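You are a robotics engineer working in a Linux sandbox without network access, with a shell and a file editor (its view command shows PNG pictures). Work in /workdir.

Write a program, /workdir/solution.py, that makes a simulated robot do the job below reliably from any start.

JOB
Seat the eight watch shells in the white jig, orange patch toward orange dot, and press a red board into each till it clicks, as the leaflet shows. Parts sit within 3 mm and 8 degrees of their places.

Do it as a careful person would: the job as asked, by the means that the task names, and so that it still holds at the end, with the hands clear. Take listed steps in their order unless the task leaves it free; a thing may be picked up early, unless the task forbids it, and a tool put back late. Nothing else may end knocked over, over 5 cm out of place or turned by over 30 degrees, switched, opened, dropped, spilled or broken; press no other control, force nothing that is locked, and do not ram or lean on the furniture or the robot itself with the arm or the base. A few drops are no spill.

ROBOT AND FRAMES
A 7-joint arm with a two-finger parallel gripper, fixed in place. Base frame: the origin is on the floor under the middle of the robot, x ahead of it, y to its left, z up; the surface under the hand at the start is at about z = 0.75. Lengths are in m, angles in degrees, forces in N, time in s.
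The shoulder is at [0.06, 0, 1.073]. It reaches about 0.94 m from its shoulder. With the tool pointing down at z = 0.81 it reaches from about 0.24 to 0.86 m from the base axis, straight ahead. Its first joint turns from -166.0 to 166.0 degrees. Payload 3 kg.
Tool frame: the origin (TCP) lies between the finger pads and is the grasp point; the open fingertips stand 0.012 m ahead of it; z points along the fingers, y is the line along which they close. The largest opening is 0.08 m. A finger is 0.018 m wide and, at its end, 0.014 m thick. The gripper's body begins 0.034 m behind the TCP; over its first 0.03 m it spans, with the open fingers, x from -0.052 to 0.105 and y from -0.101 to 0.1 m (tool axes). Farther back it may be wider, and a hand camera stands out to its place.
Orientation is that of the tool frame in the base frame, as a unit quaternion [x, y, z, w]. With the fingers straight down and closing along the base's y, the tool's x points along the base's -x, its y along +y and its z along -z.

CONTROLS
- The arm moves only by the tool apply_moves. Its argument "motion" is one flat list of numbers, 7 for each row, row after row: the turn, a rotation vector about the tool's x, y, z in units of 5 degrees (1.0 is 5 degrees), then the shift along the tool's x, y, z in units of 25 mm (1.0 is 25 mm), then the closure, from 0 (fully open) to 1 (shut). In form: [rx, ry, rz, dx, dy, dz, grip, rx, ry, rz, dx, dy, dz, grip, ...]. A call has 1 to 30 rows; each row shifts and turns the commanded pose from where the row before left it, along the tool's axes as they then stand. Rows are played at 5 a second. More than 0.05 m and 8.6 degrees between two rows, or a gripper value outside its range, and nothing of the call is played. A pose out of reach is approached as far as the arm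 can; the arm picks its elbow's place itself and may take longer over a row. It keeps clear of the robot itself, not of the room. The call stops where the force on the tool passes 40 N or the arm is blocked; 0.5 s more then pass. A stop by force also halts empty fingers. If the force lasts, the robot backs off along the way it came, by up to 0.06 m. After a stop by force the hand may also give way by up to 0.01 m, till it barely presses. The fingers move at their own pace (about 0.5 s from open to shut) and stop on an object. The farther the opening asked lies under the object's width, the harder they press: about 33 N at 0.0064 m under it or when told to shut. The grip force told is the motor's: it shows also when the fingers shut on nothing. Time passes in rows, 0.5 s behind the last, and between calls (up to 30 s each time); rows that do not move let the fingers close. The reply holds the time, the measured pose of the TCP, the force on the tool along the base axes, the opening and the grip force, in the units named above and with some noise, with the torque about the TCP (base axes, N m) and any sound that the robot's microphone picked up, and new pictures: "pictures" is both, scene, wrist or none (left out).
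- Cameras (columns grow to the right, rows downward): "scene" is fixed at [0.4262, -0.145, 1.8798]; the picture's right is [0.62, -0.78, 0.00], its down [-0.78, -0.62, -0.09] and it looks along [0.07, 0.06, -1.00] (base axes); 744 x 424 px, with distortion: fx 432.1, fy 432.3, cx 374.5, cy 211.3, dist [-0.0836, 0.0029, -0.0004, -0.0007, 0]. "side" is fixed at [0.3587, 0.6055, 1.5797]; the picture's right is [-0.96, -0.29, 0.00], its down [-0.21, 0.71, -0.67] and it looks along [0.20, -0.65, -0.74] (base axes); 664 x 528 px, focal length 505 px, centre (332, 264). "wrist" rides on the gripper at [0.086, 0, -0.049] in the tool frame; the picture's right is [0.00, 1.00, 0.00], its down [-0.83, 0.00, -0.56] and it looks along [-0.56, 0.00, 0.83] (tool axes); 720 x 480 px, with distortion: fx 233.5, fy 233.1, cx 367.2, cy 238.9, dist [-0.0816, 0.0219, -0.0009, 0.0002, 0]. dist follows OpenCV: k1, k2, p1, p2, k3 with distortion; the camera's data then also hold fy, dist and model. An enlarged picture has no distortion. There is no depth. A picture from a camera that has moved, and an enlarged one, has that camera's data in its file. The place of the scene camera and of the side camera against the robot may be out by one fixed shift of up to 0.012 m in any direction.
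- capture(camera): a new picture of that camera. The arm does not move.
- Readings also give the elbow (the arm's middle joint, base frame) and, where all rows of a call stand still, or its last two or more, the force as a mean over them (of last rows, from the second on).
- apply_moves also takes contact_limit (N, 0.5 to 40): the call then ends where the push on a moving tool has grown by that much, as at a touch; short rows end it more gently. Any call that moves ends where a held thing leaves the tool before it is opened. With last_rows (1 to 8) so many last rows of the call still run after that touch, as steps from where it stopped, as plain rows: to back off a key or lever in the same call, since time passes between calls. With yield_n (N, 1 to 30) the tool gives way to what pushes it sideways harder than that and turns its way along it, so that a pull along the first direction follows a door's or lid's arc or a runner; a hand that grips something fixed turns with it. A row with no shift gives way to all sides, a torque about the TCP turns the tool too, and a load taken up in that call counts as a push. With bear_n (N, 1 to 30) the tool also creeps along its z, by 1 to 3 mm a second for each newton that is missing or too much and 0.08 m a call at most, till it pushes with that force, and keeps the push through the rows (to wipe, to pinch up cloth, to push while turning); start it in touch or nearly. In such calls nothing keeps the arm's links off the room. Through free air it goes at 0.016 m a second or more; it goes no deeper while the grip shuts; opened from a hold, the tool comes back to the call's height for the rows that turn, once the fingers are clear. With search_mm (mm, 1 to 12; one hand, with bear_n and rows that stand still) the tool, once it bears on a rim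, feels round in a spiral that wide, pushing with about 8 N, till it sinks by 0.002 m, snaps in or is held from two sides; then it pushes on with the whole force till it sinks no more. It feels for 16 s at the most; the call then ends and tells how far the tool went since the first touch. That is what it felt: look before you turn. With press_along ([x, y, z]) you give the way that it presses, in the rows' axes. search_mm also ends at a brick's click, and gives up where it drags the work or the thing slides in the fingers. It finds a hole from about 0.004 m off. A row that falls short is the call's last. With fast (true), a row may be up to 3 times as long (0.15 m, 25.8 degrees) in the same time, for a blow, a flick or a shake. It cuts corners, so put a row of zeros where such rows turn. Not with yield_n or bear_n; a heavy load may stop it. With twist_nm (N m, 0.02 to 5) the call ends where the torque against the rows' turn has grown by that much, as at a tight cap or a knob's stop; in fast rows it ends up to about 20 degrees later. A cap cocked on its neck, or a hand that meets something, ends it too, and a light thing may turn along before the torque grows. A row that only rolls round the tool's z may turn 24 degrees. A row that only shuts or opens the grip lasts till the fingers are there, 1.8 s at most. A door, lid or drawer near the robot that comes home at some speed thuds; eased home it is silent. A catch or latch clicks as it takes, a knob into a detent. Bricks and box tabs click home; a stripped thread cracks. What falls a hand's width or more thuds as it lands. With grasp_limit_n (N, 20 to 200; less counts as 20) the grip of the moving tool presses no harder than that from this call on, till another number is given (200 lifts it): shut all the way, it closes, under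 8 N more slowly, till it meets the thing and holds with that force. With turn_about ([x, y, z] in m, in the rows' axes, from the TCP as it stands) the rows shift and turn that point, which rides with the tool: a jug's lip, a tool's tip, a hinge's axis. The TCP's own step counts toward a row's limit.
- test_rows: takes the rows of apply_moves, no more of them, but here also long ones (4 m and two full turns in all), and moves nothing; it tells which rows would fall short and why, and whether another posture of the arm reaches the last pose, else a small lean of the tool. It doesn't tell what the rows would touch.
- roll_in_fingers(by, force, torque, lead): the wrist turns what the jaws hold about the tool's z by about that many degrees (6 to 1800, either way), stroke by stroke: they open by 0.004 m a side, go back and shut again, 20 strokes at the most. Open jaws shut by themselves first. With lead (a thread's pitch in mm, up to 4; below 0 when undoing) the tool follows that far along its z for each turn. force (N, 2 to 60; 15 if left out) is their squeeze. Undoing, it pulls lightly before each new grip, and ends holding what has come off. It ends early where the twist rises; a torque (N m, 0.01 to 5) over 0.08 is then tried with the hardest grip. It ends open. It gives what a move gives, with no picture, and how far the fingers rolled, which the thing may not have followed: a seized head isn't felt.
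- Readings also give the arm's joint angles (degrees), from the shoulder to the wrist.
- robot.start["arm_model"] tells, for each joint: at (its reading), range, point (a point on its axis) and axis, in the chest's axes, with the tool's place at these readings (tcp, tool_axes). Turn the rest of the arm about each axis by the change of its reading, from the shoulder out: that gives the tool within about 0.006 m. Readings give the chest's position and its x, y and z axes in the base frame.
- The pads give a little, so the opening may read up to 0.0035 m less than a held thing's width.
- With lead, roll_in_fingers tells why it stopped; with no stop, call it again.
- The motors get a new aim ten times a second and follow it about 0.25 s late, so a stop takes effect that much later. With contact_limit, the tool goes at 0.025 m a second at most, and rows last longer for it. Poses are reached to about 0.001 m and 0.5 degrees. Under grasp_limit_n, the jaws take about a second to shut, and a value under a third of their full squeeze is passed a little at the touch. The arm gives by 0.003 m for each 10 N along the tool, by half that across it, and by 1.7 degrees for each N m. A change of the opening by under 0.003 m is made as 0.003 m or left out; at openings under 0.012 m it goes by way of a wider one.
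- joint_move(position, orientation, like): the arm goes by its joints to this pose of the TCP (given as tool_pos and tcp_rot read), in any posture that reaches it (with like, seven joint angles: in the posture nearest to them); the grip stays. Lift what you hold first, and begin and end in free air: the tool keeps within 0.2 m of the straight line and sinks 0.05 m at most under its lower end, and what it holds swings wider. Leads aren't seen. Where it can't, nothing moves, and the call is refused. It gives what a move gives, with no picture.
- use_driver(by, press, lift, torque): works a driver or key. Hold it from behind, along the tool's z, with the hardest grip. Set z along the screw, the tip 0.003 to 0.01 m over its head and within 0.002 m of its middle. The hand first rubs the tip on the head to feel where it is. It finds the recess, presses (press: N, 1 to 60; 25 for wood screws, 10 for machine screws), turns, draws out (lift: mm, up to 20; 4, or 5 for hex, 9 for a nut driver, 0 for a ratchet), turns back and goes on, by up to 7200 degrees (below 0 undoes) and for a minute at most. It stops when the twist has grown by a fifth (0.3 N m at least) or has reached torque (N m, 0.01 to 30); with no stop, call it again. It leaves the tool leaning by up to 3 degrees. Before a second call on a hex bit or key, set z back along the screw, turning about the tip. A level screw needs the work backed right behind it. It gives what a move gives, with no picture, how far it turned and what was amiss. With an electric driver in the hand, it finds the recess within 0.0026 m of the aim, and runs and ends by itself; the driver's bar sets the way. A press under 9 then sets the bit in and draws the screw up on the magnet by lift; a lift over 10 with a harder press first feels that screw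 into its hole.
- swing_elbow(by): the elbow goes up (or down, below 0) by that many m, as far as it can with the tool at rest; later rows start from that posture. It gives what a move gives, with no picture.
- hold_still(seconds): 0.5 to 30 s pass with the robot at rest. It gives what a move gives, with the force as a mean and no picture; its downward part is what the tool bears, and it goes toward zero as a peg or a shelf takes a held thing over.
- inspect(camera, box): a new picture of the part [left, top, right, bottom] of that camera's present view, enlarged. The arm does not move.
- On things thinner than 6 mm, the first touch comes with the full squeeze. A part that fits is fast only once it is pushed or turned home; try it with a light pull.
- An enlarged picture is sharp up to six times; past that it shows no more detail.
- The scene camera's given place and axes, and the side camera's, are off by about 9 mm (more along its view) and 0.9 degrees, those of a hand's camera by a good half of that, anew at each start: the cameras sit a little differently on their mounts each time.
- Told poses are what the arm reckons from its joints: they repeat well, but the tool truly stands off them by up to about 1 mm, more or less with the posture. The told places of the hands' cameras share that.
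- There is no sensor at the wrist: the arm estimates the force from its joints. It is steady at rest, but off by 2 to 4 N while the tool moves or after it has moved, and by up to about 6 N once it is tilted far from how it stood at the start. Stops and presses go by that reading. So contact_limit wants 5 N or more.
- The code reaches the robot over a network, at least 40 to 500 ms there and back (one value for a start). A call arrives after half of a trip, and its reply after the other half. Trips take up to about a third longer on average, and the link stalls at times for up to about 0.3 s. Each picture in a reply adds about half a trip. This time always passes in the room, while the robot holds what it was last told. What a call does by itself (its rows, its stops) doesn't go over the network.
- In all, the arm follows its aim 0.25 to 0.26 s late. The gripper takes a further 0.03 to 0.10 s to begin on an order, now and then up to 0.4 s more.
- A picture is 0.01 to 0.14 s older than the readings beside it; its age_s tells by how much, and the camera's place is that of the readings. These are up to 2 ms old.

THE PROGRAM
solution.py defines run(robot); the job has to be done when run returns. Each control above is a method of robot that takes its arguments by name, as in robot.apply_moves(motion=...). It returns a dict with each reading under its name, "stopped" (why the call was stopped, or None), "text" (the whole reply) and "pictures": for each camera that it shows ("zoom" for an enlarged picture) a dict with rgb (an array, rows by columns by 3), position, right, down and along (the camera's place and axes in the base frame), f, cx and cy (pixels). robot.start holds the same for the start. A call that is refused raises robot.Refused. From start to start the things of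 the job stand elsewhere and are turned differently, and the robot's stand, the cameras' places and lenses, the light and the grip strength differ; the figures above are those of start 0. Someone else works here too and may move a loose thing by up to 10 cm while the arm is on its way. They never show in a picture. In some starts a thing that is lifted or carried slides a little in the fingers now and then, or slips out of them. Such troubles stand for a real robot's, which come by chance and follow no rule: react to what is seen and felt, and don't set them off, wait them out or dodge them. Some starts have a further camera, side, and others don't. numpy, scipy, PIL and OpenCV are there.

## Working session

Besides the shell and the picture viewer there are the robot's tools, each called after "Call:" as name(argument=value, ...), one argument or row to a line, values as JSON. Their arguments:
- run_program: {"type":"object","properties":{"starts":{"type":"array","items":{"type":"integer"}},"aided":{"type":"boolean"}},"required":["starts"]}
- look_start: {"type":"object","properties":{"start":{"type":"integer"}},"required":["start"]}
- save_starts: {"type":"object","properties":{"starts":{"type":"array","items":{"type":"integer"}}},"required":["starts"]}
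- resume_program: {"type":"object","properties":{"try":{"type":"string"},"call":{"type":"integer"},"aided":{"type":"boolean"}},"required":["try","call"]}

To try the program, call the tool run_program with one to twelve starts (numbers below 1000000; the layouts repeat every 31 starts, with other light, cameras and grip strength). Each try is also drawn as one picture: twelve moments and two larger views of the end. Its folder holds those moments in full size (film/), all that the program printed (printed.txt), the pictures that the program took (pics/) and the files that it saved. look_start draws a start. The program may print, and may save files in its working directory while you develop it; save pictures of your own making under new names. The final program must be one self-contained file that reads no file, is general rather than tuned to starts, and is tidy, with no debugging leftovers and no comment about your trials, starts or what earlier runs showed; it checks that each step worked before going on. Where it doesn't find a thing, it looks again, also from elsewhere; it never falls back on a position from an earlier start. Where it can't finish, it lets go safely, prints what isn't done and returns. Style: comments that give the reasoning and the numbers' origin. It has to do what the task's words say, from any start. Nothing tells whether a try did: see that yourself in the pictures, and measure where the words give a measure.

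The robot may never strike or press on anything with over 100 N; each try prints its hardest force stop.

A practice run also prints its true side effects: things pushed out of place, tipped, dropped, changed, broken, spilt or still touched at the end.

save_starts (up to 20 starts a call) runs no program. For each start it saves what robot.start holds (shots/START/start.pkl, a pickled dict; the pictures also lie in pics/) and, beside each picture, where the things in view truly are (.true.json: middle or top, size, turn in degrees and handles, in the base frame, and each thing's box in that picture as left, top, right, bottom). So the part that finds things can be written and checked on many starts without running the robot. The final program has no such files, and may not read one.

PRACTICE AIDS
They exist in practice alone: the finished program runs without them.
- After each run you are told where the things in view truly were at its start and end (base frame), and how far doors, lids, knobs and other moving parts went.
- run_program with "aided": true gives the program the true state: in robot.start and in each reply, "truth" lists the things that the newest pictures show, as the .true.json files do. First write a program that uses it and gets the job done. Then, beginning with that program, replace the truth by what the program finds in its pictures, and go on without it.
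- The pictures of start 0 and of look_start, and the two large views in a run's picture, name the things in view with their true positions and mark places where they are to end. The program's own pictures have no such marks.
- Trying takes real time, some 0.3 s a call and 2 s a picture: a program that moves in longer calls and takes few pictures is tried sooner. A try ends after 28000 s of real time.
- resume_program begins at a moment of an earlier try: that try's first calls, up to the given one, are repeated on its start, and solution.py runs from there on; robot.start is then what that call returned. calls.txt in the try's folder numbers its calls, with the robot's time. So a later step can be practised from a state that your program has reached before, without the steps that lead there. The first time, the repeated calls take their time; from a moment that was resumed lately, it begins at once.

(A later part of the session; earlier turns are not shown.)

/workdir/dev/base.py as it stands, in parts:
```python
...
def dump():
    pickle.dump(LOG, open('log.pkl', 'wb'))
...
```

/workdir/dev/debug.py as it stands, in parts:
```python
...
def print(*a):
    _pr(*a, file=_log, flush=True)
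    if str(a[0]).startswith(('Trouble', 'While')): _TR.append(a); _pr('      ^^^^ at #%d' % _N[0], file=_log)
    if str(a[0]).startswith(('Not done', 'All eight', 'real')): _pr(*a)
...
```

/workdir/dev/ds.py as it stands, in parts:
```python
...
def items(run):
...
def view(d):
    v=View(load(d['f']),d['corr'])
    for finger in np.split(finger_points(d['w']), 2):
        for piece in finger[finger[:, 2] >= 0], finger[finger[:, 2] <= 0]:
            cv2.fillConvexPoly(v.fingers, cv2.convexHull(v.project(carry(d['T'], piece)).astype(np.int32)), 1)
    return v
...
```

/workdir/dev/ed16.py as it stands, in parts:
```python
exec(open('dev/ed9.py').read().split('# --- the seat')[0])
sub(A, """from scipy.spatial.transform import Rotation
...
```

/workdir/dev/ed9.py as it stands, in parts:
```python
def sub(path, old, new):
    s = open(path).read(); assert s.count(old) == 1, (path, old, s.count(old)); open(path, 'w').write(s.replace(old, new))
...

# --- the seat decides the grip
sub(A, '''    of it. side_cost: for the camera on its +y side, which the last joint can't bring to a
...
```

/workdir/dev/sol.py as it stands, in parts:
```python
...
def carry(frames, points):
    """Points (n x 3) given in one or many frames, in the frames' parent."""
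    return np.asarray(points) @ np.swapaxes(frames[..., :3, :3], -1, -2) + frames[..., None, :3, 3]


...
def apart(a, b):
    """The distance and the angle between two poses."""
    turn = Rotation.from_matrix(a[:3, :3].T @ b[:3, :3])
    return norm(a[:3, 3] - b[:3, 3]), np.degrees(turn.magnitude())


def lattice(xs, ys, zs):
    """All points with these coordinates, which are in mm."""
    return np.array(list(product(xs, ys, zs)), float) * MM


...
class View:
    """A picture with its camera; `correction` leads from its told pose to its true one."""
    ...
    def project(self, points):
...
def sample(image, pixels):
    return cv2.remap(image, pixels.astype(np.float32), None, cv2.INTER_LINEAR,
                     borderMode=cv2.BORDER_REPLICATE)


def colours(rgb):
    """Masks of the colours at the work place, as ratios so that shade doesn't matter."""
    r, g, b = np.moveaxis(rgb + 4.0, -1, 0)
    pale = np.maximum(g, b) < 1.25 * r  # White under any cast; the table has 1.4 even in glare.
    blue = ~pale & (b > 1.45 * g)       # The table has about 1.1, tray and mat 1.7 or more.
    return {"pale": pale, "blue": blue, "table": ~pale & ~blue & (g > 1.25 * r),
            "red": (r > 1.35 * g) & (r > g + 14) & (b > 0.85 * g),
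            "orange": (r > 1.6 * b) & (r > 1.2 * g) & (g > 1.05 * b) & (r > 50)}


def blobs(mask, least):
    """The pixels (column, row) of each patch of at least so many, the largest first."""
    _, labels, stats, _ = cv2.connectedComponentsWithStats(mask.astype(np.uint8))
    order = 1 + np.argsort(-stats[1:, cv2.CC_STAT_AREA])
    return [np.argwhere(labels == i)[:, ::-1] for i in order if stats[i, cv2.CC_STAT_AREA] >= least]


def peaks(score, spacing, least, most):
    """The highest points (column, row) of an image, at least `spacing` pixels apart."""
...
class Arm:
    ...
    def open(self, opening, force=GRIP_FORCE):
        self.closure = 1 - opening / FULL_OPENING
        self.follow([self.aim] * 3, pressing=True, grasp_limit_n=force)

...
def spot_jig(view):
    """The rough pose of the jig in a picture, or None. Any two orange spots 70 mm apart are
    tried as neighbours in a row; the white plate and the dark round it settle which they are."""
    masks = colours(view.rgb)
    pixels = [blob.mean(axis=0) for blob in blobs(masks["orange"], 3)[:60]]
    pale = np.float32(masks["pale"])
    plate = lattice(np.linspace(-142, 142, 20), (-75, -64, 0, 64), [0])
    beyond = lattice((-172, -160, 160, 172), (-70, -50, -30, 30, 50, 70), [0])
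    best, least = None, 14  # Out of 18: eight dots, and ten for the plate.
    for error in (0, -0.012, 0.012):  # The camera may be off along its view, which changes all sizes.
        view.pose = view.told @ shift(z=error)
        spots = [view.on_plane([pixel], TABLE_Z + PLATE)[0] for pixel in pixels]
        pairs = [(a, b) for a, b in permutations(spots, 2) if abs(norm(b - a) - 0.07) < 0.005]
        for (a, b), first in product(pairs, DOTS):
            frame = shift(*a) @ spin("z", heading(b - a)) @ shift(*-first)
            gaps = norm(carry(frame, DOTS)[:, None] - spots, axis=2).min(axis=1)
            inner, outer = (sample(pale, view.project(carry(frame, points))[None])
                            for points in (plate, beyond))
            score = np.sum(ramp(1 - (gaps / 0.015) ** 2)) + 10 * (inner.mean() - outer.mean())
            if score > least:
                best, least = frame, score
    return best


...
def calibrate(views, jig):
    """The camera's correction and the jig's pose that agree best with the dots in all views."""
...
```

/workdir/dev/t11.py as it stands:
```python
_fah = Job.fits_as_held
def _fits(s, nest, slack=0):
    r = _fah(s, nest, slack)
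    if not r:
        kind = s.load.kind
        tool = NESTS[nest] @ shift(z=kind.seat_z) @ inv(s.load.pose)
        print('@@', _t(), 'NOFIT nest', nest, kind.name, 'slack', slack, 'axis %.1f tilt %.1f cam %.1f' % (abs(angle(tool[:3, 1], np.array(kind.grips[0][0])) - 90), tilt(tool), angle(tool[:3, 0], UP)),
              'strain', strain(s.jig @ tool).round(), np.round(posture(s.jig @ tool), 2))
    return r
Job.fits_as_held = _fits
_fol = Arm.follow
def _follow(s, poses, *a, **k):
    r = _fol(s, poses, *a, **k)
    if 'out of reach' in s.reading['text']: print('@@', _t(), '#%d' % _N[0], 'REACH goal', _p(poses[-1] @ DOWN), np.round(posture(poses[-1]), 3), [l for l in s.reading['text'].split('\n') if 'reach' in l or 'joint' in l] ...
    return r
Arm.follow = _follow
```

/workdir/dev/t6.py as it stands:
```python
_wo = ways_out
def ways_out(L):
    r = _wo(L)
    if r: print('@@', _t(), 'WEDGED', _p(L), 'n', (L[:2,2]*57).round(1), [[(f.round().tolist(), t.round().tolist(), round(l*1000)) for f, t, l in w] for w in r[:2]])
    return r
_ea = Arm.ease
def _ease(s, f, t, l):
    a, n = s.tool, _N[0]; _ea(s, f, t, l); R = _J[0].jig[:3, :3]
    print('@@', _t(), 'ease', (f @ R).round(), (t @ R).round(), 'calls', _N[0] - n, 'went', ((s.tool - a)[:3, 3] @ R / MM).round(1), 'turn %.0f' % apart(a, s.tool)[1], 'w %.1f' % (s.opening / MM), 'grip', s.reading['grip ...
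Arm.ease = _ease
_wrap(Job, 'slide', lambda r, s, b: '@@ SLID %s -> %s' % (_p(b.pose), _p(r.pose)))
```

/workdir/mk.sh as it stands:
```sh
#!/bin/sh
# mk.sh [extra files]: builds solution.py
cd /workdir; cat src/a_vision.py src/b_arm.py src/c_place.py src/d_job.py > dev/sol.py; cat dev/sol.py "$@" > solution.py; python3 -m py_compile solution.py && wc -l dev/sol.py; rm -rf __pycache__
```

View /tmp/m.png

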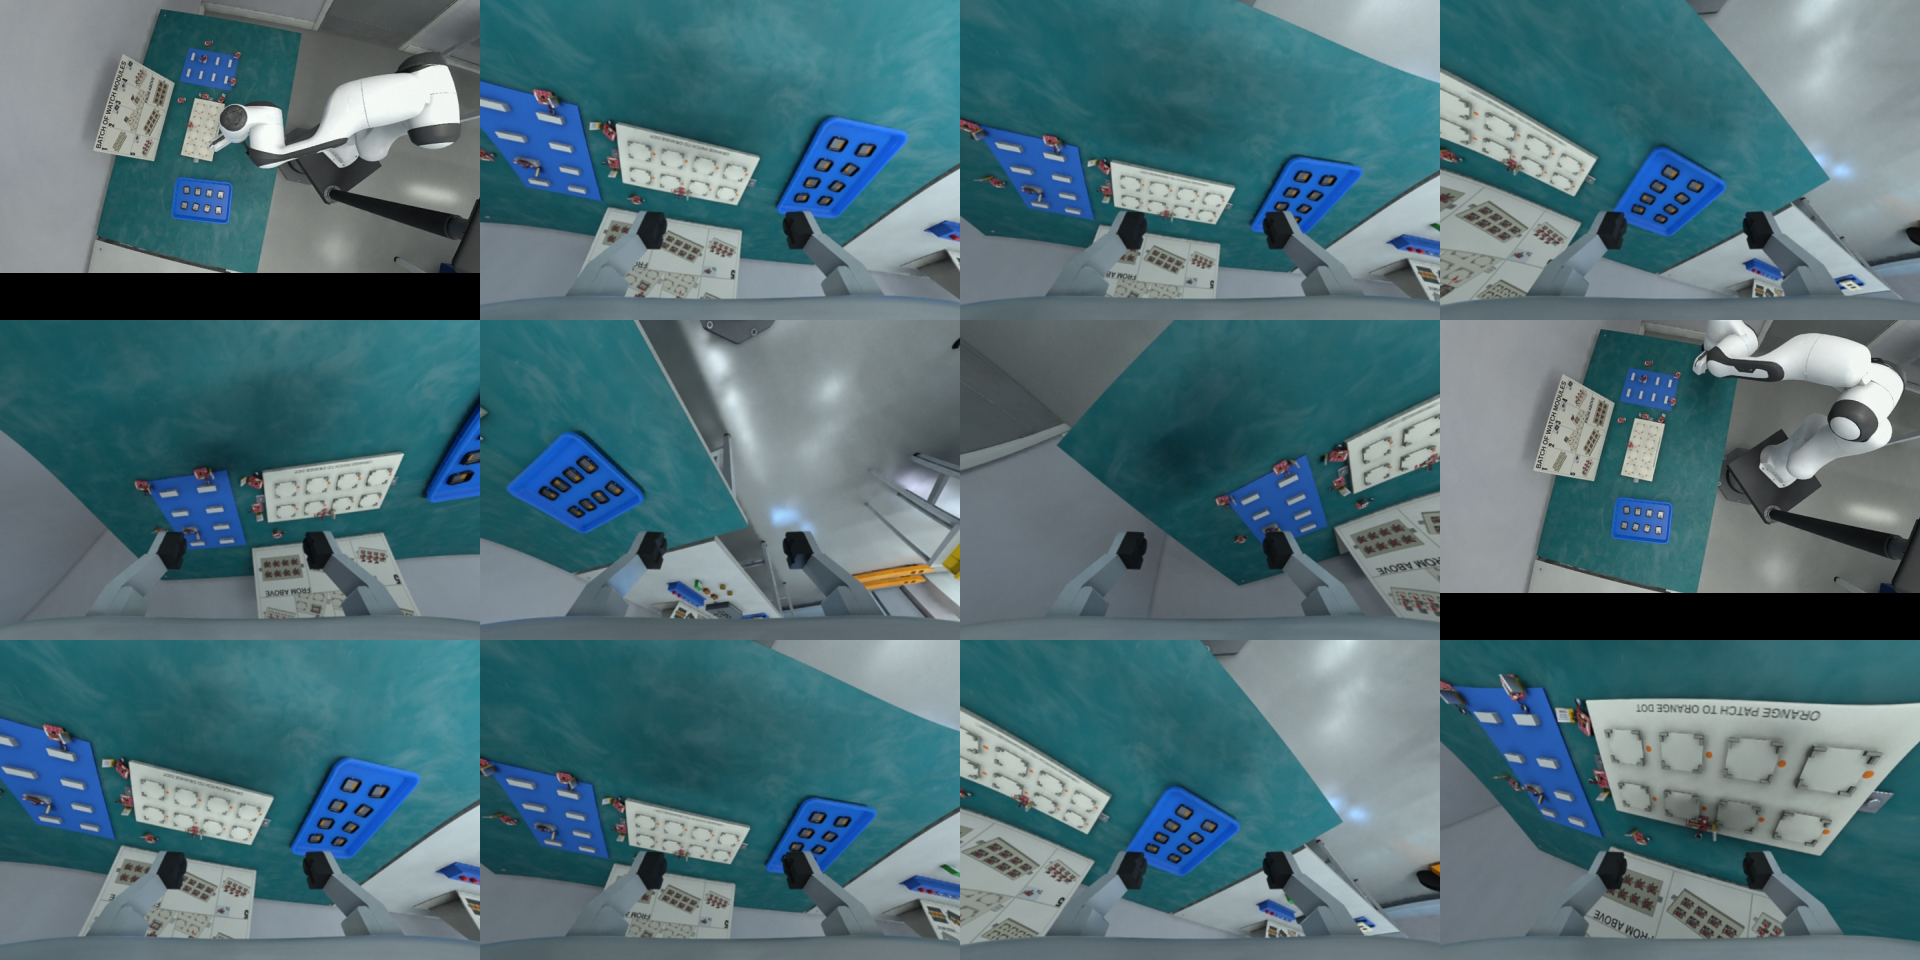

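```bash
cd /workdir && ls shots | sort -n | tr '\n' ' '; ls shots | wc -l; ls shots/$(ls shots | head -1) shots/$(ls shots | head -1)/pics; grep -n '"orange"' src/*.py; ls -d runs/*/pics | wc -l; grep -l "spot_jig None" runs/*/log.txt; head -c 900 shots/$(ls shots | head -1)/pics/*wrist.true.json
```

```text
0 1 2 3 4 5 6 7 8 9 10 11 12 13 14 15 33 39 43 74 105 136 167 198 229 25
shots/0:
pics
start.pkl

shots/0/pics:
000_scene.json
000_scene.png
000_scene.true.json
000_side.json
000_side.png
000_side.true.json
000_wrist.json
000_wrist.png
000_wrist.true.json
src/a_vision.py:162:            "orange": (r > 1.6 * b) & (r > 1.2 * g) & (g > 1.05 * b) & (r > 50)}
src/c_place.py:17:    pixels = [blob.mean(axis=0) for blob in blobs(masks["orange"], 3)[:60]]
36
runs/055_start427/log.txt
runs/055_start430/log.txt
{"time_s": 0.0, "things": [{"name": "bare watch shell", "centre": [0.496, 0.304, 0.759], "size": [0.039, 0.033, 0.009], "yaw": -56.0, "tilt": 0, "foot_top_z": [0.754, 0.763]}, {"name": "bare watch shell", "centre": [0.529, 0.237, 0.759], "size": [0.039, 0.033, 0.009], "yaw": -63.0, "tilt": 0, "foot_top_z": [0.754, 0.763], "box": [668, 201, 713, 228]}, {"name": "bare watch shell", "centre": [0.546, 0.329, 0.759], "size": [0.039, 0.033, 0.009], "yaw": 106.0, "tilt": 0, "foot_top_z": [0.754, 0.763], "box": [720, 215, 741, 235]}, {"name": "bare watch shell", "centre": [0.579, 0.263, 0.759], "size": [0.039, 0.033, 0.009], "yaw": -66.0, "tilt": 0, "foot_top_z": [0.754, 0.763], "box": [659, 230, 700, 253]}, {"name": "bare watch shell", "centre": [0.596, 0.354, 0.759], "size": [0.039, 0.033, 0.009], "yaw": -74.0, "tilt": 0, "foot_top_z": [0.754, 0.763], "box": [708, 240, 740, 260]}, {"name": "ba
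```

```bash
cd /workdir && cat > dev/ed17.py <<'E'
exec(open('dev/ed9.py').read().split('# --- the seat')[0])
sub(A, """ & (b > 0.85 * g),
            "orange": (r > 1.6 * b) & (r > 1.2 * g) & (g > 1.05 * b) & (r > 50)}
""", """ & (b > 0.85 * g)}
""")
sub(C, """    masks = colours(view.rgb)
    pixels = [blob.mean(axis=0) for blob in blobs(masks["orange"], 3)[:60]]
    pale = np.float32(masks["pale"])
""", """    pale = np.float32(colours(view.rgb)["pale"])
    # Blur pales a dot that is only 5 pixels wide, but it stays warmer than the white round it.
    r, _, b = np.moveaxis(cv2.GaussianBlur(view.rgb, (0, 0), 1) + 20, -1, 0)
    glow = cv2.morphologyEx(np.maximum(r / b, 0.9), cv2.MORPH_TOPHAT, np.ones((13, 13)))
    pixels = peaks(glow * (cv2.blur(pale, (13, 13)) > 0.9), 10, 0.15, 50)
""")
E
python3 dev/ed17.py && ./mk.sh && cat > dev/chkjig.py <<'E'
import sys,json,pickle,glob,re,time
sys.path.insert(0,'/workdir/dev')
import numpy as np, cv2
import sol, sol_old
from collections import defaultdict
rng=np.random.default_rng(0)
def load(M,p,f=lambda x:x):
    d=json.load(open(p[:-4]+'.json')); d['rgb']=np.clip(f(np.float32(cv2.imread(p)[...,::-1])),0,255); return M.View(d)
try: cases=pickle.load(open('/tmp/jigcases.pkl','rb'))
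except Exception:
    cases=[]
    for d in sorted(glob.glob('runs/0*_start*')):
        al=sorted(glob.glob(d+'/pics/*_wrist.png'),key=lambda p:int(p.split('/')[-1].split('_')[0]))
        hi=[i for i,p in enumerate(al) if i and json.load(open(p[:-4]+'.json'))['position'][2]>1.16]
        if not hi or hi[0]<9: continue
        jig=sol_old.spot_jig(load(sol_old,al[hi[0]-8]))
        c,jig=sol_old.calibrate([load(sol_old,p) for p in al[hi[0]-7:hi[0]]],jig)
        cases+=[(p,jig,i) for i,p in enumerate(al[1:hi[0]-7])]
    pickle.dump(cases,open('/tmp/jigcases.pkl','wb'))
B=lambda s:(lambda x:cv2.GaussianBlur(x,(0,0),s))
F={'plain':lambda x:x,'blur':B(1.0),'cold':lambda x:x*np.float32([.93,1,1.05]),'warm':lambda x:x*np.float32([1.08,1,.92]),'dark noisy':lambda x:x*.6+np.float32(rng.normal(0,4,x.shape)),'bright':lambda x:x*1.35}
for name,f in F.items():
    for M in (sol_old,sol):
        out=[];t=time.time()
        for p,jig,i in cases:
            r=M.spot_jig(load(M,p,f))
            out.append((np.nan,np.nan) if r is None else M.apart(r,jig))
        out=np.array(out)*(1000,1)
        print(name,M.__name__,'found',np.isfinite(out[:,0]).sum(),'of',len(out),'worst',np.nanmax(out,axis=0).round(1),'%.1f s each'%((time.time()-t)/len(out)),[(c[0].split('/')[1][9:],c[2]) for c,o in zip(cases,out) if np.isnan(o[0])][:12],flush=True)
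E
timeout 570 python3 dev/chkjig.py
```

```text
1698 dev/sol.py
plain sol_old found 34 of 44 worst [15.1  1. ] 0.1 s each [('427', 0), ('427', 1), ('430', 0), ('430', 1), ('430', 2), ('430', 3), ('430', 4), ('430', 5), ('430', 6), ('430', 7)]
plain sol found 42 of 44 worst [14.7  2. ] 0.2 s each [('430', 4), ('430', 5)]
blur sol_old found 31 of 44 worst [15.6  1. ] 0.1 s each [('427', 0), ('427', 1), ('427', 2), ('430', 0), ('430', 1), ('430', 2), ('430', 3), ('430', 4), ('430', 5), ('430', 6), ('430', 7), ('430', 8)]
blur sol found 42 of 44 worst [14.7  2. ] 0.2 s each [('430', 4), ('430', 5)]
cold sol_old found 31 of 44 worst [15.6  0.7] 0.1 s each [('427', 0), ('427', 1), ('427', 2), ('430', 0), ('430', 1), ('430', 2), ('430', 3), ('430', 4), ('430', 5), ('430', 6), ('430', 7), ('430', 8)]
cold sol found 42 of 44 worst [14.7  1.4] 0.2 s each [('430', 4), ('430', 5)]
warm sol_old found 41 of 44 worst [15.6  0.6] 0.2 s each [('430', 1), ('430', 4), ('430', 5)]
warm sol found 42 of 44 worst [15.6  2. ] 0.2 s each [('430', 4), ('430', 5)]
dark noisy sol_old found 33 of 44 worst [15.8  0.9] 0.2 s each [('427', 0), ('427', 1), ('430', 0), ('430', 1), ('430', 2), ('430', 3), ('430', 4), ('430', 5), ('430', 6), ('430', 7), ('430', 8)]
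dark noisy sol found 42 of 44 worst [14.7  1.4] 0.2 s each [('430', 4), ('430', 5)]
bright sol_old found 34 of 44 worst [15.3  0.8] 0.1 s each [('427', 0), ('427', 1), ('430', 0), ('430', 1), ('430', 2), ('430', 3), ('430', 4), ('430', 5), ('430', 6), ('430', 7)]
bright sol found 42 of 44 worst [14.7  2. ] 0.2 s each [('430', 4), ('430', 5)]
```

Call:
save_starts(
  starts=[1000,1001,1002,1003,1005,1006,1007,1008,1009,1010,1011,1012,1013,1014,1015,1016,1017,1018,1019,1020],
)

```text
shots/1000: start.pkl, pics/000_scene.true.json, pics/000_wrist.true.json, pics/000_side.true.json
shots/1001: start.pkl, pics/000_scene.true.json, pics/000_wrist.true.json, pics/000_side.true.json
shots/1002: start.pkl, pics/000_scene.true.json, pics/000_wrist.true.json, pics/000_side.true.json
shots/1003: start.pkl, pics/000_scene.true.json, pics/000_wrist.true.json, pics/000_side.true.json
shots/1005: start.pkl, pics/000_scene.true.json, pics/000_wrist.true.json, pics/000_side.true.json
shots/1006: start.pkl, pics/000_scene.true.json, pics/000_wrist.true.json, pics/000_side.true.json
shots/1007: start.pkl, pics/000_scene.true.json, pics/000_wrist.true.json, pics/000_side.true.json
shots/1008: start.pkl, pics/000_scene.true.json, pics/000_wrist.true.json, pics/000_side.true.json
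shots/1009: start.pkl, pics/000_scene.true.json, pics/000_wrist.true.json, pics/000_side.true.json
shots/1010: start.pkl, pics/000_scene.true.json, pics/000_wrist.true.json, pics/000_side.true.json
shots/1011: start.pkl, pics/000_scene.true.json, pics/000_wrist.true.json, pics/000_side.true.json
shots/1012: start.pkl, pics/000_scene.true.json, pics/000_wrist.true.json, pics/000_side.true.json
shots/1013: start.pkl, pics/000_scene.true.json, pics/000_wrist.true.json, pics/000_side.true.json
shots/1014: start.pkl, pics/000_scene.true.json, pics/000_wrist.true.json, pics/000_side.true.json
shots/1015: start.pkl, pics/000_scene.true.json, pics/000_wrist.true.json, pics/000_side.true.json
shots/1016: start.pkl, pics/000_scene.true.json, pics/000_wrist.true.json, pics/000_side.true.json
shots/1017: start.pkl, pics/000_scene.true.json, pics/000_wrist.true.json, pics/000_side.true.json
shots/1018: start.pkl, pics/000_scene.true.json, pics/000_wrist.true.json, pics/000_side.true.json
shots/1019: start.pkl, pics/000_scene.true.json, pics/000_wrist.true.json, pics/000_side.true.json
shots/1020: start.pkl, pics/000_scene.true.json, pics/000_wrist.true.json, pics/000_side.true.json
```

Call:
save_starts(
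  starts=[1021,1022,1023,1024,1025,1026,1027,1028,1029,1030,1031,1032,1033,1034,1036,1037,1038,1039,1040,1041],
)

```text
shots/1021: start.pkl, pics/000_scene.true.json, pics/000_wrist.true.json, pics/000_side.true.json
shots/1022: start.pkl, pics/000_scene.true.json, pics/000_wrist.true.json, pics/000_side.true.json
shots/1023: start.pkl, pics/000_scene.true.json, pics/000_wrist.true.json, pics/000_side.true.json
shots/1024: start.pkl, pics/000_scene.true.json, pics/000_wrist.true.json, pics/000_side.true.json
shots/1025: start.pkl, pics/000_scene.true.json, pics/000_wrist.true.json, pics/000_side.true.json
shots/1026: start.pkl, pics/000_scene.true.json, pics/000_wrist.true.json, pics/000_side.true.json
shots/1027: start.pkl, pics/000_scene.true.json, pics/000_wrist.true.json, pics/000_side.true.json
shots/1028: start.pkl, pics/000_scene.true.json, pics/000_wrist.true.json, pics/000_side.true.json
shots/1029: start.pkl, pics/000_scene.true.json, pics/000_wrist.true.json, pics/000_side.true.json
shots/1030: start.pkl, pics/000_scene.true.json, pics/000_wrist.true.json, pics/000_side.true.json
shots/1031: start.pkl, pics/000_scene.true.json, pics/000_wrist.true.json, pics/000_side.true.json
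shots/1032: start.pkl, pics/000_scene.true.json, pics/000_wrist.true.json, pics/000_side.true.json
shots/1033: start.pkl, pics/000_scene.true.json, pics/000_wrist.true.json, pics/000_side.true.json
shots/1034: start.pkl, pics/000_scene.true.json, pics/000_wrist.true.json, pics/000_side.true.json
shots/1036: start.pkl, pics/000_scene.true.json, pics/000_wrist.true.json, pics/000_side.true.json
shots/1037: start.pkl, pics/000_scene.true.json, pics/000_wrist.true.json, pics/000_side.true.json
shots/1038: start.pkl, pics/000_scene.true.json, pics/000_wrist.true.json, pics/000_side.true.json
shots/1039: start.pkl, pics/000_scene.true.json, pics/000_wrist.true.json, pics/000_side.true.json
shots/1040: start.pkl, pics/000_scene.true.json, pics/000_wrist.true.json, pics/000_side.true.json
shots/1041: start.pkl, pics/000_scene.true.json, pics/000_wrist.true.json, pics/000_side.true.json
```

```bash
cd /workdir && cat > dev/cams.py <<'E'
import glob,cv2,numpy as np,sys
sys.path.insert(0,'dev')
from sol import colours
rows=[]
for p in sorted(glob.glob('shots/10??/pics/000_wrist.png'))+sorted(glob.glob('runs/0[45][57]_*/pics/000_wrist.png')):
    im=np.float32(cv2.imread(p)[...,::-1])
    body=im[445:475,250:470]          # the gripper's body
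    m=body.mean((0,1))
    g=im.mean(2)
    noise=np.std((g-cv2.GaussianBlur(g,(0,0),2))[445:475,250:470])
    gr=lambda x:np.hypot(cv2.Sobel(x,-1,1,0),cv2.Sobel(x,-1,0,1))
    sharp=np.percentile(gr(g),99.7)/np.percentile(gr(cv2.GaussianBlur(g,(0,0),2)),99.7)
    t=np.median(im[:300][colours(im[:300])['table']],axis=0)
    rows.append((p.split('/')[1],m[1],m[0]/m[2],m[1]/m[0],noise,sharp,t[1],t[1]/t[0],t[2]/t[1]))
for i,n in enumerate(['body','r/b','g/r','noise','sharp','table g','table g/r','table b/g'],1):
    s=sorted(rows,key=lambda r:r[i]); print(n,'LOW',[(r[0][-4:],round(float(r[i]),2)) for r in s[:5]],'HIGH',[(r[0][-4:],round(float(r[i]),2)) for r in s[-5:]], [round(float(r[i]),2) for r in rows if r[0].endswith('430')])
E
python3 dev/cams.py
```

```text
body LOW [('1000', 94.81), ('1038', 102.96), ('1002', 103.42), ('t413', 103.8), ('1003', 108.88)] HIGH [('t423', 193.0), ('1041', 197.53), ('1022', 231.77), ('art3', 252.17), ('1026', 254.77)] [132.24]
r/b LOW [('t430', 0.81), ('1000', 0.86), ('t435', 0.86), ('1002', 0.87), ('1003', 0.87)] HIGH [('t418', 1.07), ('1008', 1.09), ('1013', 1.11), ('1023', 1.12), ('1030', 1.13)] [0.81]
g/r LOW [('1023', 0.93), ('1013', 0.95), ('1014', 0.95), ('1030', 0.95), ('1008', 0.95)] HIGH [('1002', 1.08), ('1003', 1.09), ('1000', 1.09), ('t435', 1.11), ('t430', 1.15)] [1.15]
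noise LOW [('1026', 0.38), ('1000', 0.64), ('art3', 0.73), ('t412', 0.86), ('t427', 0.94)] HIGH [('1020', 18.45), ('1040', 19.14), ('1023', 19.15), ('1010', 24.1), ('t426', 26.88)] [1.48]
sharp LOW [('t427', 1.73), ('1029', 1.75), ('t412', 1.77), ('art2', 1.79), ('t416', 1.84)] HIGH [('t425', 2.72), ('1006', 2.76), ('t417', 2.76), ('t434', 2.78), ('t421', 2.95)] [1.99]
table g LOW [('1026', 66.0), ('1002', 72.0), ('1021', 75.0), ('1032', 75.0), ('1020', 76.0)] HIGH [('1041', 109.0), ('t423', 110.0), ('1038', 113.0), ('t420', 114.0), ('art3', 115.0)] [99.0]
table g/r LOW [('1038', 1.95), ('1008', 1.98), ('1013', 2.0), ('1001', 2.02), ('1017', 2.06)] HIGH [('1025', 2.86), ('1026', 2.87), ('1007', 2.9), ('1020', 2.92), ('1021', 3.0)] [2.54]
table b/g LOW [('1037', 0.98), ('1013', 0.98), ('art3', 0.98), ('1029', 0.99), ('1005', 1.0)] HIGH [('t424', 1.13), ('1036', 1.13), ('t426', 1.14), ('art4', 1.15), ('1032', 1.17)] [1.08]
```

```bash
cd /workdir && python3 - <<'E'
import sys,json,pickle
sys.path.insert(0,'dev')
from sol import *
cases=pickle.load(open('/tmp/jigcases.pkl','rb'))
out=[]
for p,jig,i in cases:
    if i: continue
    d=json.load(open(p[:-4]+'.json')); d['rgb']=cv2.imread(p)[...,::-1]; v=View(d)
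    c=sample(v.rgb,v.project(carry(jig,lattice(range(-130,130,4),range(-60,50,4),[0])))[None])[0]+4
    l=sample(v.rgb,v.project(carry(jig,lattice(range(-100,100,4),range(225,260,4),[0])))[None])[0]+4
    q=lambda c:np.percentile(c[:,1:].max(1)/c[:,0],[50,90]).round(2).tolist()
    out.append((q(l),q(c),p.split('/')[1]))
for o in sorted(out)[-5:]+sorted(out)[:2]: print(o)
E
./mk.sh dev/debug.py dev/t6.py dev/t11.py
```

```text
([1.01, 1.02], [1.0, 1.01], '045_start4')
([1.02, 1.03], [1.0, 1.01], '055_start426')
([1.02, 1.03], [1.02, 1.02], '055_start425')
([1.03, 1.04], [1.01, 1.02], '047_start424')
([1.07, 1.38], [1.06, 1.07], '055_start430')
([0.91, 0.93], [0.92, 0.94], '045_start3')
([0.94, 0.94], [0.94, 0.95], '047_start412')
1698 dev/sol.py
```

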